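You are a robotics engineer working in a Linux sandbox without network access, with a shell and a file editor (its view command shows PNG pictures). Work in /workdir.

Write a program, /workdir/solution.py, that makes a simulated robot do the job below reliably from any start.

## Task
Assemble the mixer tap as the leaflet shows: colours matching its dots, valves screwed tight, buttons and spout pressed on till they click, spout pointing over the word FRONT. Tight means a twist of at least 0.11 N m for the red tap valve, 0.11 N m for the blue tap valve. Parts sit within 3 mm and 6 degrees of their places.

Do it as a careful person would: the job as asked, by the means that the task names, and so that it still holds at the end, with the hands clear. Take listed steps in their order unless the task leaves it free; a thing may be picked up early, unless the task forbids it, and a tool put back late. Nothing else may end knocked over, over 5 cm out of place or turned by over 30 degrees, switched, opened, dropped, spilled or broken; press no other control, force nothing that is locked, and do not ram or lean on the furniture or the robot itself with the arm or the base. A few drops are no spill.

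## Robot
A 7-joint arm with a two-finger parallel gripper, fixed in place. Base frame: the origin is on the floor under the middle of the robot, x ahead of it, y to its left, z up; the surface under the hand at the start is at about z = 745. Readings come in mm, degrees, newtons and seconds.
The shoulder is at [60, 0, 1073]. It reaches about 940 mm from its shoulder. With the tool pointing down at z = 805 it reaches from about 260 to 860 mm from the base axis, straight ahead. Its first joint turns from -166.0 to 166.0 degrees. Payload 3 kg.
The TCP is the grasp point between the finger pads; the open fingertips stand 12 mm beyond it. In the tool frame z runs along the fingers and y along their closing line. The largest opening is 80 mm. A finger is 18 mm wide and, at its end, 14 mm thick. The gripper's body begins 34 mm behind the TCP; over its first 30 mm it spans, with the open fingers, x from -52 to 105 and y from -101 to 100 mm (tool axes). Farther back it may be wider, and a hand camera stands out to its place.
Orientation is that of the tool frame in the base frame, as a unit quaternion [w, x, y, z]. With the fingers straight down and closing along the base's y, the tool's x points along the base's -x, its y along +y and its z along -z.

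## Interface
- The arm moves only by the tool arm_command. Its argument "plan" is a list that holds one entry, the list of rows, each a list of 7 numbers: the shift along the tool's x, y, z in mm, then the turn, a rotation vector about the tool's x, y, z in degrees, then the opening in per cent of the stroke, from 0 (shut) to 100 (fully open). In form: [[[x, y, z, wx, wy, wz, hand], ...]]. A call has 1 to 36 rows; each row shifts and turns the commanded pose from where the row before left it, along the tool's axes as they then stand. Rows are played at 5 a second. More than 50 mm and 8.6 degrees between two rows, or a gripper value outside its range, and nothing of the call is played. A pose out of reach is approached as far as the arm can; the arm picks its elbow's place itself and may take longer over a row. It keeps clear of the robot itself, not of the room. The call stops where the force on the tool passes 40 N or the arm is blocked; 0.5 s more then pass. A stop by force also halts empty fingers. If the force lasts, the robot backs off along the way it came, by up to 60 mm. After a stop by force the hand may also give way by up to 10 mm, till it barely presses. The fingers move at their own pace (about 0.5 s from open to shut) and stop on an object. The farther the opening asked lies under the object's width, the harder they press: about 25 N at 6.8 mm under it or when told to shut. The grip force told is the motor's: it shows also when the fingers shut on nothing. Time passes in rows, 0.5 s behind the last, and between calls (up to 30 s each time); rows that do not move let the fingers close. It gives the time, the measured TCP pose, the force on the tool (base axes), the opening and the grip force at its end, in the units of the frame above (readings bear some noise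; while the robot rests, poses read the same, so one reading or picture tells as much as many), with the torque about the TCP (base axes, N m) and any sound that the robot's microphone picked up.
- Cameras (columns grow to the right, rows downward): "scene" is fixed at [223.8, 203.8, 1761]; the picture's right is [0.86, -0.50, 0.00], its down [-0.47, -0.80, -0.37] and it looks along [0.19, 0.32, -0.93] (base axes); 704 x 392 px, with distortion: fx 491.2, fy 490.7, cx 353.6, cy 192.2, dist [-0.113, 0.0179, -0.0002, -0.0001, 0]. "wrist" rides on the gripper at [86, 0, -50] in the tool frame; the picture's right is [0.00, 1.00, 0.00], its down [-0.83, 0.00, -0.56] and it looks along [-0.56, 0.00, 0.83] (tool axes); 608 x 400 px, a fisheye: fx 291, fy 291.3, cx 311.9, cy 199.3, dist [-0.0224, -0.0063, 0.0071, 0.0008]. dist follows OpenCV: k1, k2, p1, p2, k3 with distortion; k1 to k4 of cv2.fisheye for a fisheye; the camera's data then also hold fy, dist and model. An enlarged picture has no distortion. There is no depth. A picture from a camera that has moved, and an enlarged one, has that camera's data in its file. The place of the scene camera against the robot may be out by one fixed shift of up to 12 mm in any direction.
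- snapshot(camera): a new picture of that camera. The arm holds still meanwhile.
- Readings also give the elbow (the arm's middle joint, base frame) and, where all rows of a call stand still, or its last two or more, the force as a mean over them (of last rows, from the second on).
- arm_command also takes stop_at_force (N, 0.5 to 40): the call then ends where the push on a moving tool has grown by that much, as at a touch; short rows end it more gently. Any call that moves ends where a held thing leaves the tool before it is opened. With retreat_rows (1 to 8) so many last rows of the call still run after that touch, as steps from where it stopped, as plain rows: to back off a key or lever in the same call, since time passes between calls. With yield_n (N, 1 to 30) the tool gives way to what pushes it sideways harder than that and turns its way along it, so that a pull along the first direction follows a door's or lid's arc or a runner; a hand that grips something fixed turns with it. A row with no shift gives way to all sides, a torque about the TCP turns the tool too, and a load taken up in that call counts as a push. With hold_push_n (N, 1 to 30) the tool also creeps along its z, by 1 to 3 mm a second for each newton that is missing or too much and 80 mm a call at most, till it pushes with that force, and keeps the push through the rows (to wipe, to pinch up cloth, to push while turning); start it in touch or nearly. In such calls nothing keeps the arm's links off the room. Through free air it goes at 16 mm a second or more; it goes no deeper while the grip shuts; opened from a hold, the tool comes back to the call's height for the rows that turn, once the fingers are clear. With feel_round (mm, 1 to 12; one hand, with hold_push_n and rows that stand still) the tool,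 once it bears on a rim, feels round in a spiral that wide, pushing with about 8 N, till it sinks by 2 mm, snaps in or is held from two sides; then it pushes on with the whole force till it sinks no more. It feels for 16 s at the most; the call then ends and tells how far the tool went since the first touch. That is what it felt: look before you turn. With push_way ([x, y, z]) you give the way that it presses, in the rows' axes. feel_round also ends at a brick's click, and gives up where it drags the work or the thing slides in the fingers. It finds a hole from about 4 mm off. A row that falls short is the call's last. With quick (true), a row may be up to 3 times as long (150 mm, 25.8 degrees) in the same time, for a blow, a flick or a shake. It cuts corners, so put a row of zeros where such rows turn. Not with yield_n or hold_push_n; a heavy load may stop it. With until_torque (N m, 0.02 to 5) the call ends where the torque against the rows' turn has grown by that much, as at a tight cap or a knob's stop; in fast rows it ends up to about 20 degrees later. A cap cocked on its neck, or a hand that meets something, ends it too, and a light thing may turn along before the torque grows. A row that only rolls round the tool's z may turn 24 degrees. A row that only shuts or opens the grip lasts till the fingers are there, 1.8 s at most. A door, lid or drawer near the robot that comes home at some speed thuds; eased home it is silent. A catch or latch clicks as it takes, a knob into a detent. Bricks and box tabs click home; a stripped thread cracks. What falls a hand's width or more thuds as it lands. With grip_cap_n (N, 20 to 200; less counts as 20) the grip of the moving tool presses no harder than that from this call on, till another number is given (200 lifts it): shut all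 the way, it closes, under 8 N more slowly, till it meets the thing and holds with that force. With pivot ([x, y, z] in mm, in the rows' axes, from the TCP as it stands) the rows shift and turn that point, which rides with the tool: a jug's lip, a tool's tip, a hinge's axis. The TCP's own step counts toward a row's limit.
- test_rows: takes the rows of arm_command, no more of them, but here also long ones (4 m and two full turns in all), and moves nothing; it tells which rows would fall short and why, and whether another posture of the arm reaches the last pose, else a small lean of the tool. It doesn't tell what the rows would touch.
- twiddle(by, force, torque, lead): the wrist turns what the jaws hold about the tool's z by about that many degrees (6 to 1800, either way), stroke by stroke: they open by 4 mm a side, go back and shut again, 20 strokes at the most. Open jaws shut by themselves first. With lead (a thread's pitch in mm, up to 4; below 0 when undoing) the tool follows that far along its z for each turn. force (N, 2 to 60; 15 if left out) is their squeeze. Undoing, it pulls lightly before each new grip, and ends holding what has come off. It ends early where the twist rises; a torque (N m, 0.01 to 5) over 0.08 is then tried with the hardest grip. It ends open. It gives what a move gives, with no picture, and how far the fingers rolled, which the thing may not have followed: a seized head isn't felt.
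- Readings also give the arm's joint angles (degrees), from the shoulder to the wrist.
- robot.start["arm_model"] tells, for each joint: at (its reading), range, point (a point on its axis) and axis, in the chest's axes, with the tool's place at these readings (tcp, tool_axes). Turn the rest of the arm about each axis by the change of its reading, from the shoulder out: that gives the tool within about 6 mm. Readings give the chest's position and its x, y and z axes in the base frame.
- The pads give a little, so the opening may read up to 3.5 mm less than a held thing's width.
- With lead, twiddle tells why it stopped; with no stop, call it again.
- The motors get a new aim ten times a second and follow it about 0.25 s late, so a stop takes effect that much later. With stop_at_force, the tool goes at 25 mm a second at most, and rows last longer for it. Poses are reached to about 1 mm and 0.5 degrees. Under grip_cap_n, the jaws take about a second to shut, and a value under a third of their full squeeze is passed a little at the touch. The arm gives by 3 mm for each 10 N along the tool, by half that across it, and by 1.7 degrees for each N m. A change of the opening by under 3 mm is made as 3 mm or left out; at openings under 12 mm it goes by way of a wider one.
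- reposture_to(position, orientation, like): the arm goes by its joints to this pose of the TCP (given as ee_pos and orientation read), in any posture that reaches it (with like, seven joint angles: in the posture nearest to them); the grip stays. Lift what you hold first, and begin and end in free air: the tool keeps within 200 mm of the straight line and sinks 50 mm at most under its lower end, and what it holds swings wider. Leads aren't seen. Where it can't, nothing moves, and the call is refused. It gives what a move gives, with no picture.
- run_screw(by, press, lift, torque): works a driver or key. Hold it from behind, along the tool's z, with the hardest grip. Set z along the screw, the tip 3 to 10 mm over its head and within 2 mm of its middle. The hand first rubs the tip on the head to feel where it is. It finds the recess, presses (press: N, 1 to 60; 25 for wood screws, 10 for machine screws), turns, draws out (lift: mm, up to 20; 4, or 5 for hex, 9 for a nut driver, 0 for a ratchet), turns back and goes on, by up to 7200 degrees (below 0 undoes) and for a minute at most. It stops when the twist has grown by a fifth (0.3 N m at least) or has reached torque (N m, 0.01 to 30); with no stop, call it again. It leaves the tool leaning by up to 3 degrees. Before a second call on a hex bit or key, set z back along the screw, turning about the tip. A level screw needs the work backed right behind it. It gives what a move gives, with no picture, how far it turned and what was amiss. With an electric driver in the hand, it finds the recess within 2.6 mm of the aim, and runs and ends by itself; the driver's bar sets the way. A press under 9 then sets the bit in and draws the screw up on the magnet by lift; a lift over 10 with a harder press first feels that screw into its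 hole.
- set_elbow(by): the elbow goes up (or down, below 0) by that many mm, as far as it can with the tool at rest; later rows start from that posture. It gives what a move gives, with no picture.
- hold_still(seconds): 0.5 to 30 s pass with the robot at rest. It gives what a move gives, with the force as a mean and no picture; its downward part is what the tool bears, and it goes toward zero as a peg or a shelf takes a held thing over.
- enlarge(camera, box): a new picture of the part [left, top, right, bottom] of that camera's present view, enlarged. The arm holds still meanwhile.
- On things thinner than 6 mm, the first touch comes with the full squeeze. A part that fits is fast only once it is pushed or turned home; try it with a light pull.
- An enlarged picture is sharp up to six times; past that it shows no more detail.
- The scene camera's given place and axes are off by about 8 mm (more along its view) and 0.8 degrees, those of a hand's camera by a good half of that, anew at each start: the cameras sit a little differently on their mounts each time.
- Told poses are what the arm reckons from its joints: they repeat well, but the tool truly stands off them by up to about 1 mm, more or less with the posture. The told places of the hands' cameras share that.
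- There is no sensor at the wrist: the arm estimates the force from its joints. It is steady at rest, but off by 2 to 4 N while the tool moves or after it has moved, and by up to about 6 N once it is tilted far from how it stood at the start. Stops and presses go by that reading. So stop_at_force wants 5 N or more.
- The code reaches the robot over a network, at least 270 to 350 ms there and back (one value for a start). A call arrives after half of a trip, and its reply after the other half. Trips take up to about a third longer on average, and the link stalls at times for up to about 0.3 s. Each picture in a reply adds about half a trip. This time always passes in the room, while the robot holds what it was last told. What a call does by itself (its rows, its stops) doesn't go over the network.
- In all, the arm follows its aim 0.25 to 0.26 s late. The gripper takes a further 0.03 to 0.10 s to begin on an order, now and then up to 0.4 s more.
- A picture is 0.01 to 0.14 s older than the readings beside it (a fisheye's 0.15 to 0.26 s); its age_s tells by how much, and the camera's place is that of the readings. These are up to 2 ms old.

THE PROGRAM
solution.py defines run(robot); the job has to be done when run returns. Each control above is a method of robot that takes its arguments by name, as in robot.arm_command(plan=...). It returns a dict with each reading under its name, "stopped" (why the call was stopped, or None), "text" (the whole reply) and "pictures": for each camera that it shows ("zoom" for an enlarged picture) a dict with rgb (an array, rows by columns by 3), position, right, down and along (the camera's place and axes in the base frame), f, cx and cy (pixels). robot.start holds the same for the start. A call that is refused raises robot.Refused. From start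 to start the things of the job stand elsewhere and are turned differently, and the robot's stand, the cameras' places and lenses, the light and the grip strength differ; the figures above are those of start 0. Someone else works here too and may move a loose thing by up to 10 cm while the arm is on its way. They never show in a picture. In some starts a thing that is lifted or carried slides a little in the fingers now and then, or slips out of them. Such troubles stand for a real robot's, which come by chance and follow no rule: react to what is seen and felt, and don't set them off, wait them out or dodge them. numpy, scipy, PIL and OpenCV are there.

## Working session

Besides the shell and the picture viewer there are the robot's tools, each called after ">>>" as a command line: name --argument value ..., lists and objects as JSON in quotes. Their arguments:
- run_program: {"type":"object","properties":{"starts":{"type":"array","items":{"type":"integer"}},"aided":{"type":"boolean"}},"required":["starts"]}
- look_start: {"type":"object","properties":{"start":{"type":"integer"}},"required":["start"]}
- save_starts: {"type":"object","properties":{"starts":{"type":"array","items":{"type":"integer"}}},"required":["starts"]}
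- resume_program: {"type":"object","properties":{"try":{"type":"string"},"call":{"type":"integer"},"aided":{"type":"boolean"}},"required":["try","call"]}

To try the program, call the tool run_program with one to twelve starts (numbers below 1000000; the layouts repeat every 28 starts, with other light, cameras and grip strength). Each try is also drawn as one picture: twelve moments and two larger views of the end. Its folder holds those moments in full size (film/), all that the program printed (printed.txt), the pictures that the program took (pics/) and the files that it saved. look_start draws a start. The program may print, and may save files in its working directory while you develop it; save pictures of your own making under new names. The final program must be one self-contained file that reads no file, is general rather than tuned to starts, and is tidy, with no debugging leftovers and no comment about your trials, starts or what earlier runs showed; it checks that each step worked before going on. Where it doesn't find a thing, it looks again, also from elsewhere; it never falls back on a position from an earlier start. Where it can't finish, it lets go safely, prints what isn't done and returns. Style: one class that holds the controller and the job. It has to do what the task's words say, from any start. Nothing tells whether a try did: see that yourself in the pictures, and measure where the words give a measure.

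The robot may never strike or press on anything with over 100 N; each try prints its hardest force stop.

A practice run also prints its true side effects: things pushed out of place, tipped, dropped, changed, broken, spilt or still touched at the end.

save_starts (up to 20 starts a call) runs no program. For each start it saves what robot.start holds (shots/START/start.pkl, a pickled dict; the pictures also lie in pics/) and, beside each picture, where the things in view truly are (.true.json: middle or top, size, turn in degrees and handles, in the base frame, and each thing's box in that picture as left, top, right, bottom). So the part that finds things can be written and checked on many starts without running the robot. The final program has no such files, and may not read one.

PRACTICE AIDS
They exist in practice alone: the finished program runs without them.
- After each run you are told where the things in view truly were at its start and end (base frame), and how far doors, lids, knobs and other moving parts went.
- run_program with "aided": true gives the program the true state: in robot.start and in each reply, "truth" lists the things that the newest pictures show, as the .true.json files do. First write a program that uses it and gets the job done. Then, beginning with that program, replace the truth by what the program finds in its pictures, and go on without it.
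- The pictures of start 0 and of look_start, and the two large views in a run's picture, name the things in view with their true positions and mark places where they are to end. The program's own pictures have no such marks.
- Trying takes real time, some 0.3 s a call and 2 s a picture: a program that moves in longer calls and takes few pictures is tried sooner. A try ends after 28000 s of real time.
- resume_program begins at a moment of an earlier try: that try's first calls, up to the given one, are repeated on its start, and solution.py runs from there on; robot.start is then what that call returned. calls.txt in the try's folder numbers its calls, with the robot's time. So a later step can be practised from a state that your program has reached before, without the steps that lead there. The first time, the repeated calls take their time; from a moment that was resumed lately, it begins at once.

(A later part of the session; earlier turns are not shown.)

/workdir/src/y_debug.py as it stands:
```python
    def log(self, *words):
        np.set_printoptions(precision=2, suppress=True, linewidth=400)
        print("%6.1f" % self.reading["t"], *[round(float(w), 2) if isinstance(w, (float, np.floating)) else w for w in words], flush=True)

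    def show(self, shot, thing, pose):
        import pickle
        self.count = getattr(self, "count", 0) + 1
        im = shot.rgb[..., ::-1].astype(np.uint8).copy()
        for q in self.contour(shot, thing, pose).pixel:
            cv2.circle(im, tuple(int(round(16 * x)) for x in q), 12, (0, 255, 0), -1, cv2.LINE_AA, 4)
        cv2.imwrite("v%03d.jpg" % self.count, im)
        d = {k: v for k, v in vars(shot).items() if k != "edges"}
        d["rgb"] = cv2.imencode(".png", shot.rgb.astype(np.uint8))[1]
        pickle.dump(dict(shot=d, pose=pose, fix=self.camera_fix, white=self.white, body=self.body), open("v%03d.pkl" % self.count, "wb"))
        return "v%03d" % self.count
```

View /workdir/pics/m1.png

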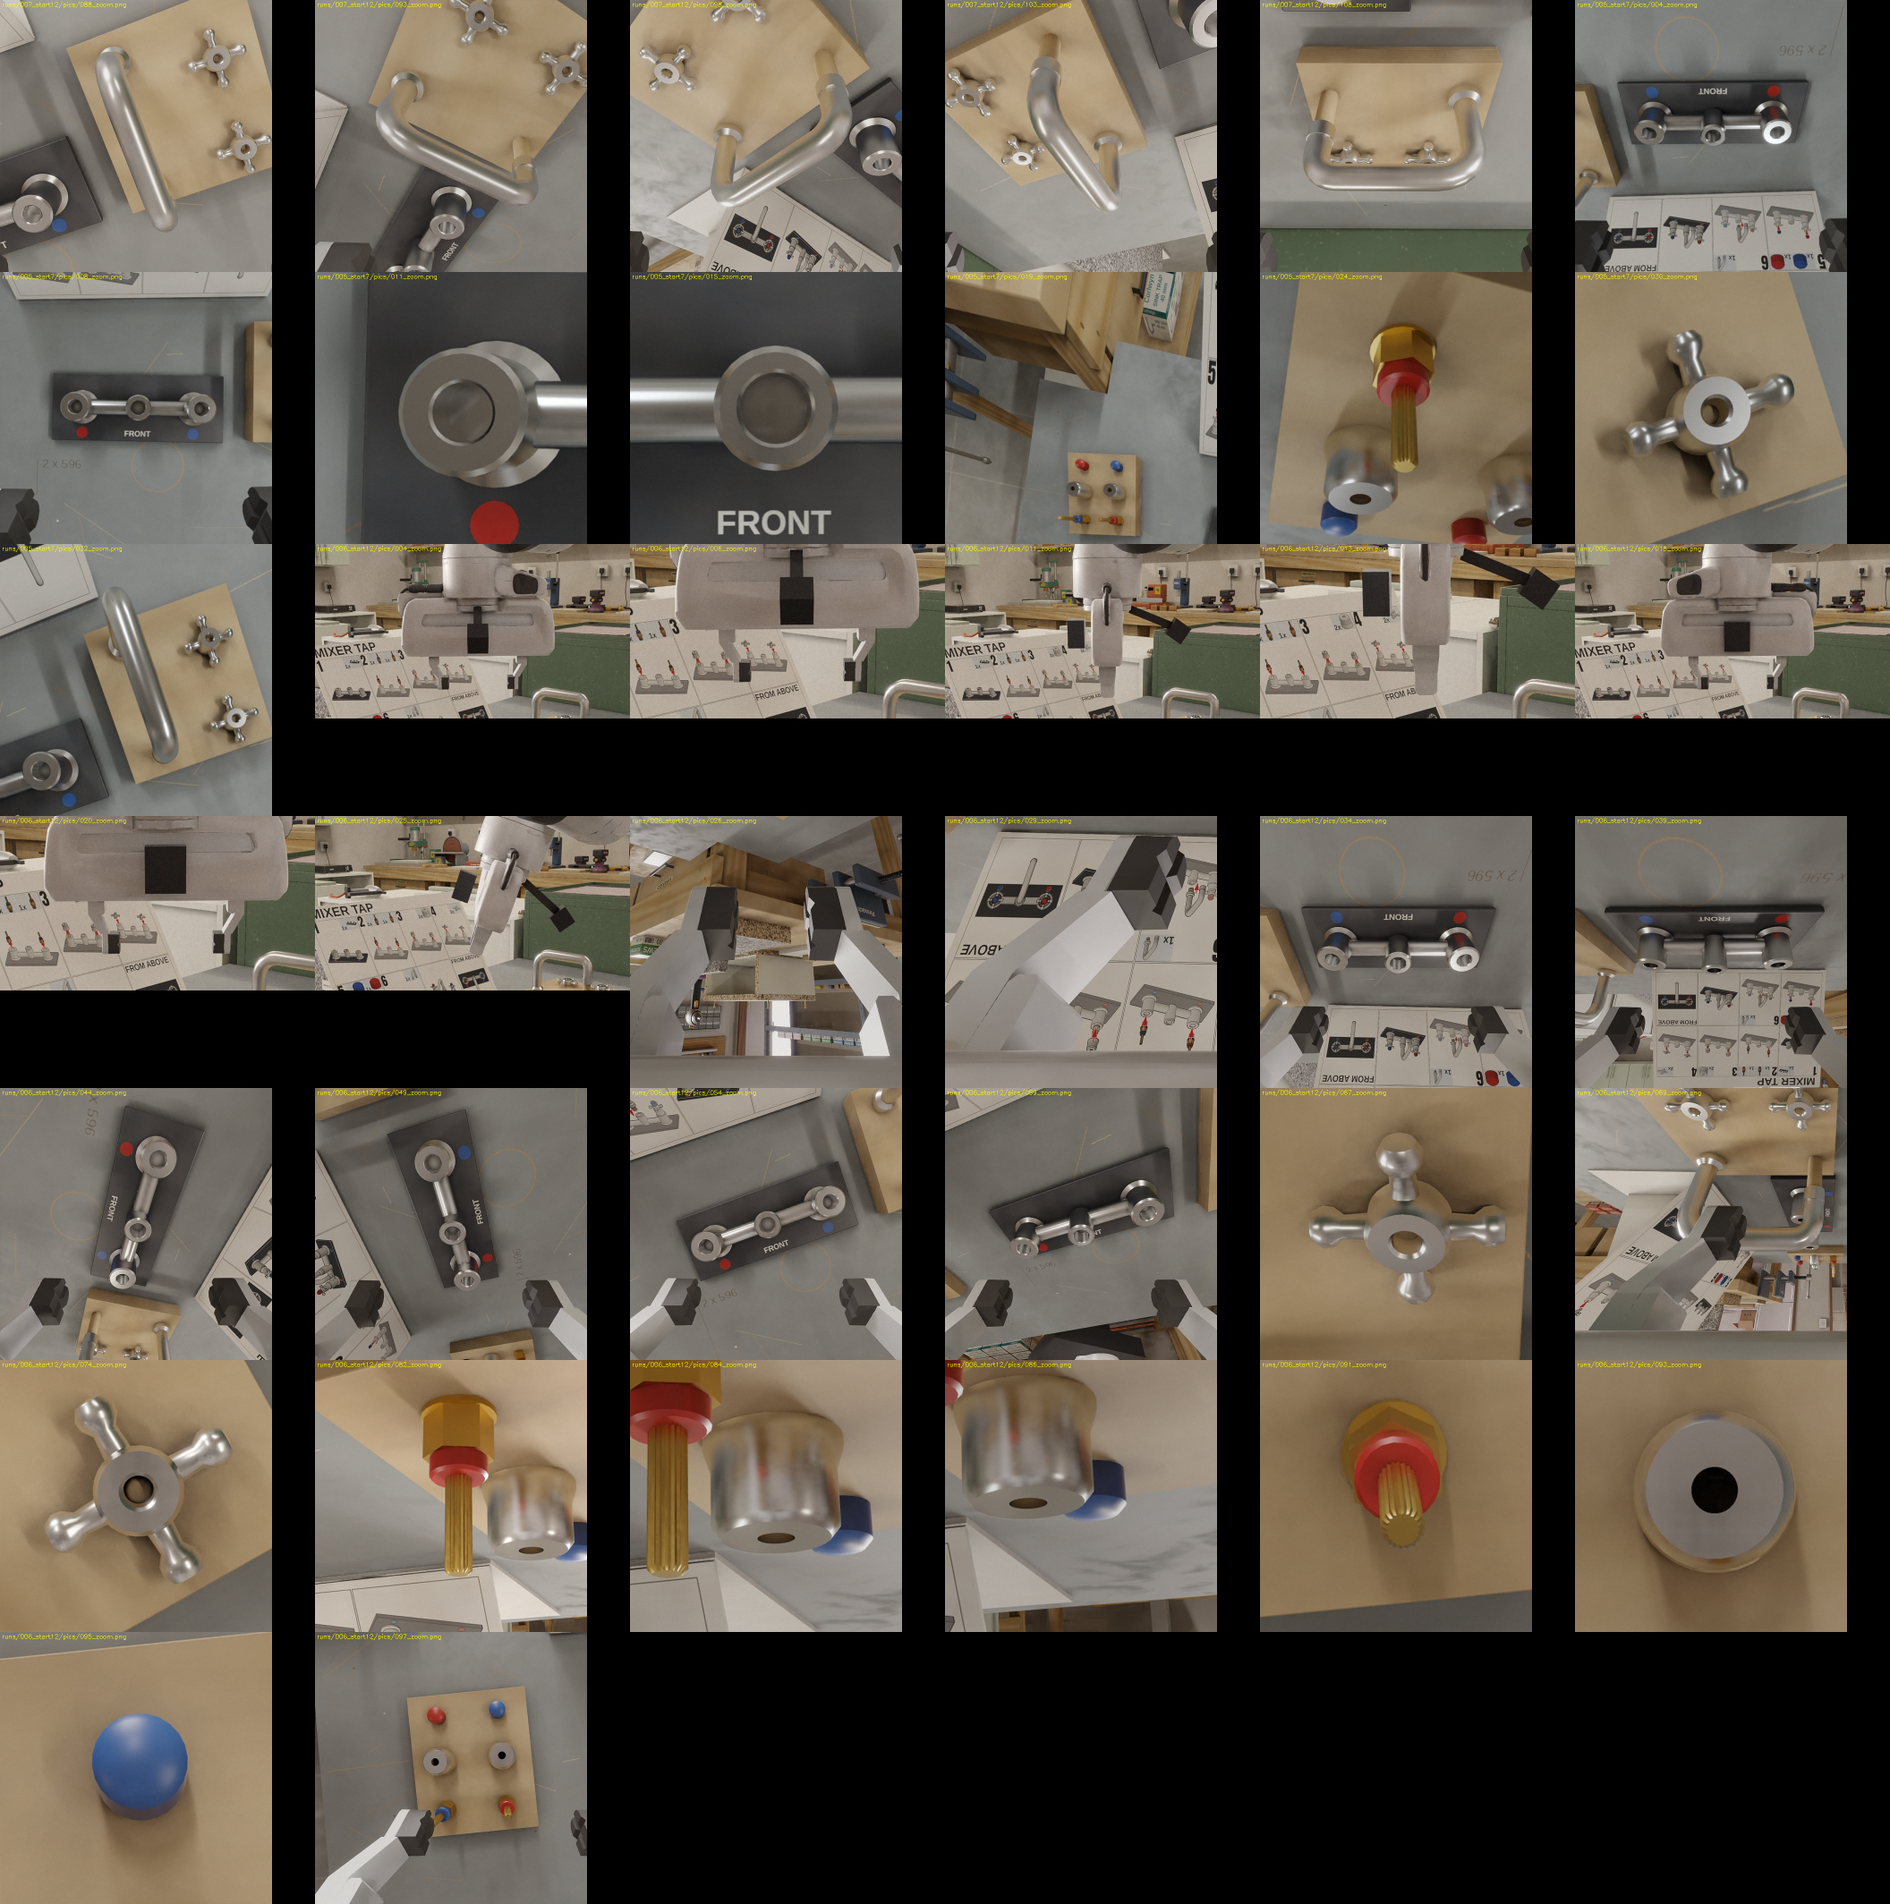

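```bash
cd /workdir; ls; cat mk.sh; wc -l src/*.py; cat src/a_geo.py src/b_models.py
```

```text
dev
mk.sh
mont.py
pics
runs
shots
show.sh
solution.py
src
start0
#!/bin/bash
cd /workdir/src; cat a_geo.py b_models.py c_vision.py d_motion.py e_job.py y_debug.py ${1:-z_run}.py > /workdir/solution.py; python3 -m pyflakes /workdir/solution.py 2>/dev/null; python3 -c "import ast;ast.parse(open('/workdir/solution.py').read())"
  143 src/a_geo.py
  119 src/b_models.py
  175 src/c_vision.py
  105 src/d_motion.py
  337 src/e_job.py
   24 src/t.py
   14 src/t1.py
   23 src/t2.py
   16 src/y_debug.py
    3 src/z_run.py
  959 total
"""Assembles the mixer tap: valves, shrouds, cross handles, buttons, spout.

Things are found by fitting the outlines of small 3-D models to pictures of the
wrist camera. Lengths are in mm, angles in degrees, poses are 4 x 4 matrices.
"""
from types import SimpleNamespace as Record

import cv2
import numpy as np
from scipy import ndimage
from scipy.optimize import least_squares
from scipy.spatial.transform import Rotation

X, Y, UP = np.eye(3)
inverse = np.linalg.inv


def length(v):
    return np.linalg.norm(v, axis=-1)


def unit(v):
    return v / np.maximum(length(v), 1e-9)[..., None]


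def turn(vector):
    return Rotation.from_rotvec(vector, degrees=True).as_matrix()


def turn_of(matrix):
    return Rotation.from_matrix(matrix[:3, :3]).as_rotvec(degrees=True)


def swing(a, b):
    """The shortest turn that takes direction a to direction b, as a vector."""
    axis = np.cross(a, b)
    return unit(axis) * np.degrees(np.arctan2(length(axis), a @ b))


def heading(v):
    return np.degrees(np.arctan2(v[1], v[0]))


def wrap(angle, period=360):
    return (angle + period / 2) % period - period / 2


def frame(at=(0, 0, 0), axes=np.eye(3)):
    pose = np.eye(4)
    pose[:3, :3], pose[:3, 3] = axes, at
    return pose


def put(pose, points):
    return np.asarray(points, float) @ pose[:3, :3].T + pose[:3, 3]


def shifted(pose, change):
    """The pose after a shift and a turn about its own origin, both in base axes."""
    return frame(pose[:3, 3] + change[:3], turn(change[3:]) @ pose[:3, :3])


def ways_of(*sizes, axes=np.eye(3)):
    """Ways of changing a pose: shifts along and turns about the axes, of these sizes."""
    return np.array([np.kron(np.eye(2), axes[:3, :3])[:, k] * size for k, size in enumerate(sizes) if size])


def pointing(yaw, lean=0.0):
    """Tool axes: fingers down, camera side toward yaw, fingers leaning to that side."""
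    return turn(yaw * UP) @ np.diag([1.0, -1, -1]) @ turn(lean * Y)


def lathe(profile, at=(0, 0, 0), axis=UP):
    """A turned solid. Profile rows: radius, height, and 1 where a rim shows."""
    radius, height, rim = np.array(profile, float).T
    return Record(radius=radius, height=height, rim=rim, at=np.array(at, float), axis=unit(axis))


def pipe(path, radius):
    path = np.array(path, float)
    return [lathe([(radius, 0, 0), (radius, length(b - a), 0)], a, b - a)
            for a, b in zip(path, path[1:])]


def ring(radius, at, axis=UP, count=None):
    """Corners of a closed polygon round an axis."""
    angle = np.linspace(0, 2 * np.pi, (count or 48) + 1)[:, None]
    side = unit(np.cross(Y, axis) if abs(axis[1]) < 0.9 else X)
    return at + radius * (np.cos(angle) * side + np.sin(angle) * np.cross(axis, side))


def rectangle(x, y, z):
    return np.array([(x, y, z), (-x, y, z), (-x, -y, z), (x, -y, z), (x, y, z)], float)


def model(solids=(), lines=(), boxes=(), paint=(), step=1.0):
    """Samples the fixed edges and the curved skin of a thing."""
    lines, edges, skin = list(lines), [], []
    for s in solids:
        lines += [ring(r, s.at + h * s.axis, s.axis)
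                  for r, h, rim in zip(s.radius, s.height, s.rim) if rim]
        for r, h, dr, dh in zip(s.radius, s.height, np.diff(s.radius), np.diff(s.height)):
            count = max(1, round(np.hypot(dr, dh) / step))
            skin += [[*(s.at + (h + k * dh) * s.axis), *s.axis, r + k * dr, dr / dh]
                     for k in (np.arange(count) + 0.5) / count if dh > 0.05]
    for line in map(np.array, lines):
        run = np.r_[0, np.cumsum(length(np.diff(line, axis=0)))]
        for d in np.arange(step / 2, run[-1], step):
            k = np.searchsorted(run, d) - 1
            along = unit(line[k + 1] - line[k])
            edges.append([*(line[k] + (d - run[k]) * along), *along])
    return Record(solids=solids, boxes=np.reshape(boxes, (-1, 2, 3)), paint=dict(paint),
                  edges=np.reshape(edges, (-1, 6)), skin=np.reshape(skin, (-1, 8)))


def hidden(thing, points, eye):
    """Tells for each point whether the thing stands between it and the eye."""
    rays = points[:, None] + unit(eye - points)[:, None] * np.geomspace(0.7, 160, 48)[:, None]
    inside = np.zeros(rays.shape[:2], bool)
    for s in thing.solids:
        height = (rays - s.at) @ s.axis
        radius = length(rays - s.at - height[..., None] * s.axis)
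        inside |= radius < np.interp(height, s.height, s.radius, 0, 0) - 0.25
    for low, high in thing.boxes:
        inside |= ((rays > low) & (rays < high)).all(-1)
    return inside.any(1)


def outline(thing, eye):
    """Points and tangents of the edges and silhouettes that show from the eye."""
    middle, axis, radius, slope = np.split(thing.skin, [3, 6, 7], axis=1)
    above = ((eye - middle) * axis).sum(1, keepdims=True)
    aside = eye - middle - above * axis
    cosine = (radius + slope * above) / np.maximum(length(aside)[:, None], 1e-6)
    rows = [thing.edges]
    for sine in np.sqrt(np.maximum(1 - cosine ** 2, 0)) * np.array([1, -1])[:, None, None]:
        out = cosine * unit(aside) + sine * np.cross(axis, unit(aside))
        point = middle + radius * out
        rows.append(np.c_[point, unit(np.cross(out - slope * axis, eye - point))][sine[:, 0] != 0])
    rows = np.concatenate(rows)
    rows = rows[~hidden(thing, rows[:, :3], eye)]
    return rows[:, :3], rows[:, 3:]


def valve_model(colour):
    corners = ring(10.9, 0 * UP, count=6)
    return model(
        [lathe([(7.3, -18, 1), (7.3, -10, 0), (8.3, -10, 0), (9.3, -9, 1), (9.3, 0, 0),
                (12, 0, 1), (12, 2, 1), (9.4, 2, 0), (9.4, 16, 0), (9, 16, 0), (9, 21.5, 0),
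                (8, 22.5, 1), (4, 22.5, 0), (4, 51, 1), (3.2, 52, 1)])],
        [corners + 16 * UP] + [[c + 2 * UP, c + 16 * UP] for c in corners[:6]],
        paint={colour: ring(9.05, 18.5 * UP)})


def button_model(colour):
    return model([lathe([(10.5, 0, 1), (10.5, 11, 1), (7, 13.2, 0), (0.1, 14, 0)])],
                 paint={colour: np.r_[ring(10.55, 5 * UP), ring(9.5, 11.8 * UP)]})


def shroud_model():
    return model([lathe([(18.4, 0, 1), (18.4, 2, 0), (16.5, 10, 0), (16.5, 24.5, 0), (14, 27, 1)])],
                 [ring(4.75, 27.05 * UP)])


def handle_model():
    arm = [(4, 12, 0), (4, 19.5, 0), (5.8, 22.5, 0), (5.8, 26, 0), (3.3, 29, 1)]
    return model([lathe([(11.1, 0, 0), (12.5, 1.4, 0), (12.5, 14.6, 0), (11.1, 16, 1)])]
                 + [lathe(arm, 8 * UP, way) for way in (X, Y, -X, -Y)],
                 [ring(5.4, 16.05 * UP)])


def spout_model():
    """Origin under the collar; the outlet lies toward -x."""
    arc = np.linspace(0, np.pi / 2, 6)
    path = ([(0, 0, 14)] + [(35 * np.cos(a) - 35, 0, 65 + 35 * np.sin(a)) for a in arc]
            + [(-111 - 25 * np.sin(a), 0, 75 + 25 * np.cos(a)) for a in arc] + [(-136, 0, 63)])
    return model(pipe(path, 11) + [
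        lathe([(9.5, -18, 1), (9.5, 0, 0), (16, 0, 1), (16, 9, 1), (11, 14, 1)]),
        lathe([(11.5, 47, 1), (11.5, 63, 1)], (-136, 0, 0))], step=2)


def column_model(outer, face, bore, at=0 * UP):
    """A socket column, from its top face down."""
    return ([lathe([(outer, -25, 0), (outer, face - outer, 1), (face, 0, 1)], at)],
            [ring(bore, at + 0.05 * UP)])


def body_model():
    """Origin on the table; FRONT lies toward -x, the red side toward +y."""
    solids, lines, paint = [], [], {}
    for colour, y in (("red", 90), ("blue", -90)):
        column, bore = column_model(20.9, 18.9, 10.7, np.array([0, y, 62]))
        dot = np.array([-41, y, 12.3])
        solids += column
        lines += bore + [ring(9, dot)]
        paint[colour] = ring(5, dot)
    column, bore = column_model(18, 16, 11, 70 * UP)
    return model(solids + column, lines + bore, paint=paint, step=1.5)


def finger_model(opening):
    """The fingers in the tool frame, with the borders of their dark pads."""
    lines, boxes = [], []
    for side in (1, -1):
        def at(x, y, z):
            return np.array([x, side * (opening / 2 + y), z])
        lines += [[at(8.6, 0.8, -5.8), at(8.6, 7.5, -5.8)], [at(-8.6, 0.8, -5.8), at(-8.6, 7, -5.8)],
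                  [at(8.6, 9.4, -5), at(8.6, 9.6, 8)]]
        boxes += [np.sort([at(-8.4, 0, -5.6), at(8.4, 15, 12)], axis=0),
                  np.sort([at(-10, 12, -36), at(10, 40, -8)], axis=0)]
    return model(lines=lines, boxes=boxes, step=0.4)


# The wrist camera's told pose in the tool frame; its axes are right, down, along.
MOUNT = frame((86.2, 0, -50.5), turn(-34.2 * Y) @ turn(90 * UP))
EDGE_WAYS = 12

SHOULDER = np.array([60, 0, 1073])
TABLE, BOARD = 745, 26
BODY = body_model()
HAND_BOXES = np.array([[(-21, -102, -112), (21, 102, -34)], [(-53, -17, -88), (-30, 17, -48)],
                       [(72, -13, -75), (106, 13, -36)], [(-44, -44, -260), (44, 44, -108)]], float)


def part(name, thing, side, seat, rest, grip, width, entry, period=0):
    """A part: its seat on the body, its height in the holder, where it is gripped and how wide
    it is there, how far above its seat it first meets the tap, and its symmetry of turning."""
    return Record(name=name, kind=name.split()[-1], model=thing, side=side,
                  seat=np.array([0, side * 90, seat]), rest=rest, grip=np.array(grip, float),
                  width=width, entry=entry, period=period, pose=None, done=False)


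def parts():
    """The parts in the leaflet's order."""
    sides = (("red", 1), ("blue", -1))
    return ([part(f"{c} valve", valve_model(c), s, 62, 26, (0, 0, 20.5), 18.4, 18, 60) for c, s in sides]
            + [part(f"{c} side shroud", shroud_model(), s, 62, 26, (0, 0, 23), 33.1, 52) for c, s in sides]
            + [part(f"{c} side handle", handle_model(), s, 89, 28, (0, 0, 13), 57.3, 25, 90) for c, s in sides]
            + [part(f"{c} button", button_model(c), s, 106, 26, (0, 0, 13.5), 20.2, 10) for c, s in sides]
            + [part("spout", spout_model(), 0, 70, 26, (-54, 0, 101), 21.4, 18, 360)])


class Trouble(Exception):
    """A step did not work out."""


class MixerTapJob:
    def __init__(self, robot):
        self.robot = robot
        self.chance = np.random.default_rng(1)
        self.camera_fix = np.zeros(6)
        self.white = np.ones(3, np.float32)
        self.reading = robot.start
        self.lens = self.develop(robot.start["pictures"]["wrist"])
        self.tool = self.measured()
        self.jaws = 80.0
        self.snapped = False
        self.body = None
        self.boards = []
        self.pulled = 0.0
        self.held = None
        self.parts = parts()
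```

```bash
cd /workdir; cat src/c_vision.py src/d_motion.py
```

```text
    # ---------------------------------------------------------------- seeing

    def develop(self, picture):
        """Turns a picture into maps of edge strength, one for each edge direction."""
        rgb = np.asarray(picture["rgb"], np.float32)
        axes = np.array([picture[k] for k in ("right", "down", "along")]).T
        told = frame(picture["position"], Rotation.from_matrix(axes).as_matrix())
        tone = np.log(rgb + 24)

        def slopes(blur):
            soft = cv2.GaussianBlur(tone, (0, 0), blur)
            gx, gy = cv2.Sobel(soft, -1, 1, 0) / 8, cv2.Sobel(soft, -1, 0, 1) / 8
            return (gx * gx).sum(2), (gx * gy).sum(2), (gy * gy).sum(2)

        def across(square, angle):
            c, s = np.float32(np.cos(angle)), np.float32(np.sin(angle))
            return np.sqrt(np.maximum(square[0] * c * c + 2 * square[1] * c * s + square[2] * s * s, 0))

        fine, broad = slopes(1.1), slopes(3.5)
        floor = 0.006 + 2 * np.median(np.sqrt(fine[0] + fine[2]))
        edges = []
        for angle in np.arange(EDGE_WAYS) * np.pi / EDGE_WAYS:
            sharp = across(fine, angle) - 0.7 * across(fine, angle + np.pi / 2) - across(broad, angle)
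            sharp = np.maximum(sharp, 0)
            edges.append(sharp / (sharp + floor))
        return Record(rgb=rgb, told=told, hand=told @ inverse(MOUNT), f=picture["f"],
                      centre=np.array([picture["cx"], picture["cy"]]), dist=picture.get("dist"),
                      opening=self.reading["opening"], edges={0: np.array(edges, np.float32)})

    def camera(self, shot, fix=None):
        fix = self.camera_fix if fix is None else fix
        return shot.told @ frame(fix[:3], turn(fix[3:]))

    def project(self, shot, points, fix=None):
        v = put(inverse(self.camera(shot, fix)), points)
        if shot.dist is None:
            return shot.centre + shot.f * v[..., :2] / np.maximum(v[..., 2:], 1)
        angle = np.arctan2(length(v[..., :2]), v[..., 2])[..., None]
        return shot.centre + shot.f * unit(v[..., :2]) * angle * np.polyval([*shot.dist[::-1], 1], angle ** 2)

    def in_view(self, shot, points):
        pixel = self.project(shot, points)
        return ((pixel > 3) & (pixel < np.array(shot.rgb.shape[1::-1]) - 4)).all(-1)

    def tint(self, shot, colour):
        """How far each pixel has the colour, from 0 to 1."""
        r, g, b = cv2.split(cv2.GaussianBlur(shot.rgb, (0, 0), 0.8) / self.white + 6)
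        strength = {"red": (r / np.maximum(g, b) - 1.45) / 0.4, "blue": (b / r - 1.15) / 0.25,
                    "wood": np.minimum(r / b - 1.25, g / b - 1.1) / 0.1}[colour]
        return np.clip(strength, 0, 1)

    def contour(self, shot, thing, pose, cover=()):
        """The thing's outline as the picture should show it at that pose."""
        eye = self.camera(shot)[:3, 3]
        local, tangent = outline(thing, put(inverse(pose), eye))
        points = put(pose, local)
        pixel = self.project(shot, points)
        along = unit(self.project(shot, put(pose, local + 0.2 * tangent)) - pixel)
        seen = self.in_view(shot, points)
        for other, place in (*cover, (finger_model(shot.opening), shot.hand)):
            seen &= ~hidden(other, put(inverse(place), points), put(inverse(place), eye))
        normal = along[:, ::-1] * [1, -1]
        way = np.round(np.arctan2(normal[:, 1], normal[:, 0]) / np.pi * EDGE_WAYS).astype(int)
        scale = length(self.project(shot, points + self.camera(shot)[:3, 0]) - pixel)
        return Record(local=local[seen], points=points[seen], pixel=pixel[seen], normal=normal[seen],
                      way=way[seen] % EDGE_WAYS, scale=scale[seen], share=seen.mean())

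    def rate(self, shot, thing, pose, changes, slack, cover=(), most=260, whole=False):
        """Rates changes of the pose by the edges that lie within slack of the outline."""
        line = self.contour(shot, thing, pose, cover)
        if len(line.way) < 12 or whole and line.share < 0.4:
            return np.zeros(len(changes))
        spread = int(2 ** np.round(np.log2(max(slack * np.median(line.scale), 0.5))))
        if spread not in shot.edges:
            disc = cv2.getStructuringElement(cv2.MORPH_ELLIPSE, (2 * (spread // 2) + 1,) * 2)
            shot.edges[spread] = np.array([cv2.GaussianBlur(cv2.dilate(e, disc), (0, 0), spread / 2)
                                           for e in shot.edges[0]])

        def pixels(points):
            moved = points + changes[:, None, :3]
            if changes[:, 3:].any():
                moved += np.cross(np.radians(changes[:, None, 3:]), points - pose[:3, 3])
            at = np.clip(self.project(shot, moved) + 0.5, 0, np.array(shot.rgb.shape[1::-1]) - 1)
            return at[..., 1].astype(int), at[..., 0].astype(int)

        some = np.linspace(0, len(line.way) - 1, min(most, len(line.way))).astype(int)
        score = shot.edges[spread][(line.way[some], *pixels(line.points[some]))].mean(1)
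        eye = put(inverse(pose), self.camera(shot)[:3, 3])
        for colour, spots in thing.paint.items():
            spots = spots[~hidden(thing, spots, eye) & self.in_view(shot, put(pose, spots))][::2]
            if len(spots):
                score *= 0.4 + 0.6 * np.minimum(2 * self.tint(shot, colour)[pixels(put(pose, spots))].mean(1), 1)
        return score

    def search(self, shot, thing, pose, ways, cover=()):
        """The best pose within about one unit of each of the given ways of changing it."""
        ways = np.array(ways, float)
        size = length(thing.edges[:, :3]).max()
        reach = length(ways[:, :3]) + np.radians(length(ways[:, 3:])) * size / 2
        tries = self.chance.uniform(-1, 1, (3000, len(ways)))
        tries[0] = 0
        for slack in np.geomspace(np.clip(reach.max() / 8, 0.4, 2), 0.25, 5):
            best = tries[np.argsort(-self.rate(shot, thing, pose, tries @ ways, slack, cover))[:25]]
            tries = np.repeat(best, 50, axis=0)
            tries[1:] += self.chance.normal(0, 0.7 * slack, tries[1:].shape) / reach
        return shifted(pose, best[0] @ ways)

    def trace(self, shot, thing, pose, window, cover=()):
        """Pairs each point of the outline with the nearest strong edge across it."""
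        line = self.contour(shot, thing, pose, cover)
        steps = np.linspace(-1, 1, 31)
        span = np.maximum(window * line.scale, 1.5)
        probe = line.pixel[:, None] + (span[:, None] * steps)[..., None] * line.normal[:, None]
        ways = np.broadcast_to(line.way[:, None], probe.shape[:2])
        strength = ndimage.map_coordinates(shot.edges[0], [ways, probe[..., 1], probe[..., 0]], order=1)
        weight = strength * (1 - 0.5 * steps ** 2)
        near = np.abs(steps - steps[weight.argmax(1)][:, None]) * span[:, None] < 1.6
        weight = (strength * near) ** 4 + 1e-12
        line.pixel = (probe * weight[..., None]).sum(1) / weight.sum(1)[:, None]
        line.weight = (strength * near).max(1)
        return line

    def misfit(self, shot, line, pose, fix=None):
        gap = self.project(shot, put(pose, line.local), fix) - line.pixel
        return (gap * line.normal).sum(1) / line.scale * line.weight

    def settle(self, shots, thing, pose, ways, cover=()):
        """Fits the pose to the edges of all the pictures; gives it with a score from 0 to 1."""
        ways = np.array(ways, float)
        for window in (1.0, 0.6, 0.4):
            lines = [(shot, self.trace(shot, thing, pose, window, cover)) for shot in shots]

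            def misfits(amounts):
                moved = shifted(pose, amounts @ ways)
                return np.concatenate([self.misfit(*pair, moved) for pair in lines] + [0.3 * amounts])

            fit = least_squares(misfits, np.zeros(len(ways)), loss="cauchy", f_scale=0.1, max_nfev=12)
            pose = shifted(pose, fit.x @ ways)
        return pose, min(self.rate(shot, thing, pose, np.zeros((1, 6)), 0.25, cover)[0] for shot in shots)

    def patches(self, shot, colour, height, least, most):
        """Middles of the patches of a colour, taken to lie at that height, with an area in range."""
        step = 2
        grid = np.stack(np.meshgrid(np.arange(-400, 1100, step), np.arange(-1100, 1100, step), height), -1)[:, :, 0]
        pixel = self.project(shot, grid).astype(np.float32)
        mask = cv2.remap(self.tint(shot, colour), pixel, None, cv2.INTER_LINEAR) > 0.5
        _, _, stats, middles = cv2.connectedComponentsWithStats(mask.astype(np.uint8))
        return [grid[0, 0] + [*(step * middle), 0] for middle, area in zip(middles[1:], stats[1:, 4] * step ** 2)
                if least < area < most]

    def scan(self, shot, thing, stance, middle, span, period=0):
        """Finds things in a given stance round a point; gives (pose, score) pairs, the best first."""
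        size = length(thing.edges[:, :3]).max()
        step = max(2.5, size / 40)
        yaws = np.arange(0, max(period, 1), min(15, np.degrees(2 * step / size)))
        tiles = max(1, round(span / max(40, size / 2)))
        across = np.arange(-span / tiles, span / tiles, step)
        changes = np.array([[x, y, 0, 0, 0, 0] for x in across for y in across])
        rough = []
        for i, j in np.ndindex(tiles, tiles):
            tile = middle + span * ((2 * np.array([i, j, 0]) + 1) / tiles - 1) * [1, 1, 0]
            for yaw in yaws:
                pose = frame(tile, turn(yaw * UP)) @ stance
                score = self.rate(shot, thing, pose, changes, 0.7 * step, most=70, whole=True)
                rough.append((score.max(), shifted(pose, changes[score.argmax()])))
        ways = ways_of(2 * step, 2 * step, 0, 0, 0, period and min(20, np.degrees(3 * step / size)))
        tried, found = [], []
        for _, pose in sorted(rough, key=lambda pair: -pair[0]):
            if len(tried) < 6 and all(length(pose[:3, 3] - p[:3, 3]) > 2 * step
                                      or length(turn_of(inverse(p) @ pose)) > 30 for p in tried):
                tried.append(pose)
                found.append(self.settle([shot], thing, self.search(shot, thing, pose, ways), ways))
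        return sorted(found, key=lambda pair: -pair[1])

    # ---------------------------------------------------------------- moving

    def measured(self):
        axes = Rotation.from_quat(np.roll(self.reading["orientation"], -1)).as_matrix()
        return frame(self.reading["ee_pos"], axes)

    def note(self, reply):
        self.reading = reply
        self.snapped |= any(word in line for line in reply["text"].splitlines()
                            if line.startswith("heard") for word in ("snap", "click"))
        return reply["stopped"]

    def play(self, poses, **options):
        """Takes the tool through the poses; gives the reason if it was stopped."""
        for first in range(0, len(poses), 36):
            chain = [self.tool, *poses[first:first + 36]]
            steps = [inverse(a) @ b for a, b in zip(chain, chain[1:])]
            rows = [[*map(float, np.r_[s[:3, 3], turn_of(s)]), float(self.jaws / 0.8)] for s in steps]
            stopped = self.note(self.robot.arm_command(plan=[rows], **options))
            if "out of reach" in self.reading["text"]:
                stopped = stopped or "out of reach"
            if stopped:
                self.tool = self.measured()
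                return stopped
            self.tool = chain[-1]
        return None

    @staticmethod
    def bearing(point):
        return heading(point - SHOULDER)

    def path(self, start, goal, pace=45.0):
        """Poses that ease from start to goal and keep the last joint within its range."""
        def split(pose):
            tilt = swing(-UP, pose[:3, 2])
            yaw = heading(turn(-tilt) @ pose[:3, 0])
            return np.r_[pose[:3, 3], tilt, wrap(yaw - self.bearing(pose[:3, 3]) - 225) + self.bearing(pose[:3, 3]) + 225]

        a, b = split(start), split(goal)
        rows = max(length(b[:3] - a[:3]) / pace, (length(b[3:6] - a[3:6]) + abs(b[6] - a[6])) / 8.2)
        weights = np.ones(int(rows) + 1) if rows < 1.5 else np.r_[0.3, 0.7, np.ones(int(rows) - 1), 0.7, 0.3]
        states = a + (b - a) * np.cumsum(weights / weights.sum())[:, None]
        return [frame(s[:3], turn(s[3:6]) @ pointing(s[6])) for s in states]

    def move(self, *goals, pace=45.0, **options):
        poses = []
        for goal in goals:
            poses += poses[-1:] + self.path(poses[-1] if poses else self.tool, goal, pace)
        return self.play(poses, **options)

    def nudge(self, shift, **options):
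        return self.move(shifted(self.tool, np.r_[shift, 0, 0, 0]), **options)

    def travel(self, goal, level=190):
        """Goes to the goal by way of a level above everything that stands on the table."""
        def raised(pose):
            return shifted(pose, np.r_[max(0, TABLE + level - pose[2, 3]) * UP, 0, 0, 0])

        corners = [c for c in (raised(self.tool), raised(goal)) if min(
            np.abs(c - self.tool).max(), np.abs(c - goal).max()) > 1e-6]
        stopped = self.move(*corners, goal)
        if stopped:
            raise Trouble(f"the arm was stopped on its way: {stopped}")

    def set_jaws(self, opening):
        self.jaws = float(np.clip(opening, 0, 80))
        self.play([self.tool])
        return self.reading["opening"]

    def rest_force(self):
        self.note(self.robot.hold_still(seconds=0.5))
        return np.array(self.reading.get("mean force", self.reading["force"]))

    def reachable(self, pose):
        """Whether the wrist stays within the arm's length and the last joint within its range."""
        arm = pose[:3, 3] - 207 * pose[:3, 2] - SHOULDER
        along = arm @ pose[:3, 2]
        yaw = heading(turn(swing(pose[:3, 2], -UP)) @ pose[:3, 0])
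        return (np.hypot(along, np.sqrt(arm @ arm - along ** 2) - 88) < 708
                and abs(wrap(yaw - self.bearing(pose[:3, 3]) - 45)) > 11)

    def picture(self):
        return self.develop(self.robot.snapshot(camera="wrist")["pictures"]["wrist"])

    def close_up(self, point, span):
        """An enlarged picture of all that lies within span of the point."""
        self.lens.told = self.tool @ MOUNT
        middle = self.project(self.lens, point)
        half = self.lens.f * np.arctan2(span, length(point - self.lens.told[:3, 3]))
        size = np.array(self.lens.rgb.shape[1::-1])
        half = min(half, size[1] / 2)
        middle = np.clip(middle, half, size - half)
        box = [int(v) for v in (*(middle - half), *(middle + half))]
        return self.develop(self.robot.enlarge(camera="wrist", box=box)["pictures"]["zoom"])

    def look_down(self, point, height, span):
        """An enlarged picture from about that height above the point."""
        for lean in range(28, 60, 4):
            axes = pointing(self.bearing(point), lean)
            goal = frame(point + height * UP - axes @ MOUNT[:3, 3], axes)
            if self.reachable(goal):
                self.travel(goal)
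                return self.close_up(point, span)
        raise Trouble("a place to look at is out of reach")
```

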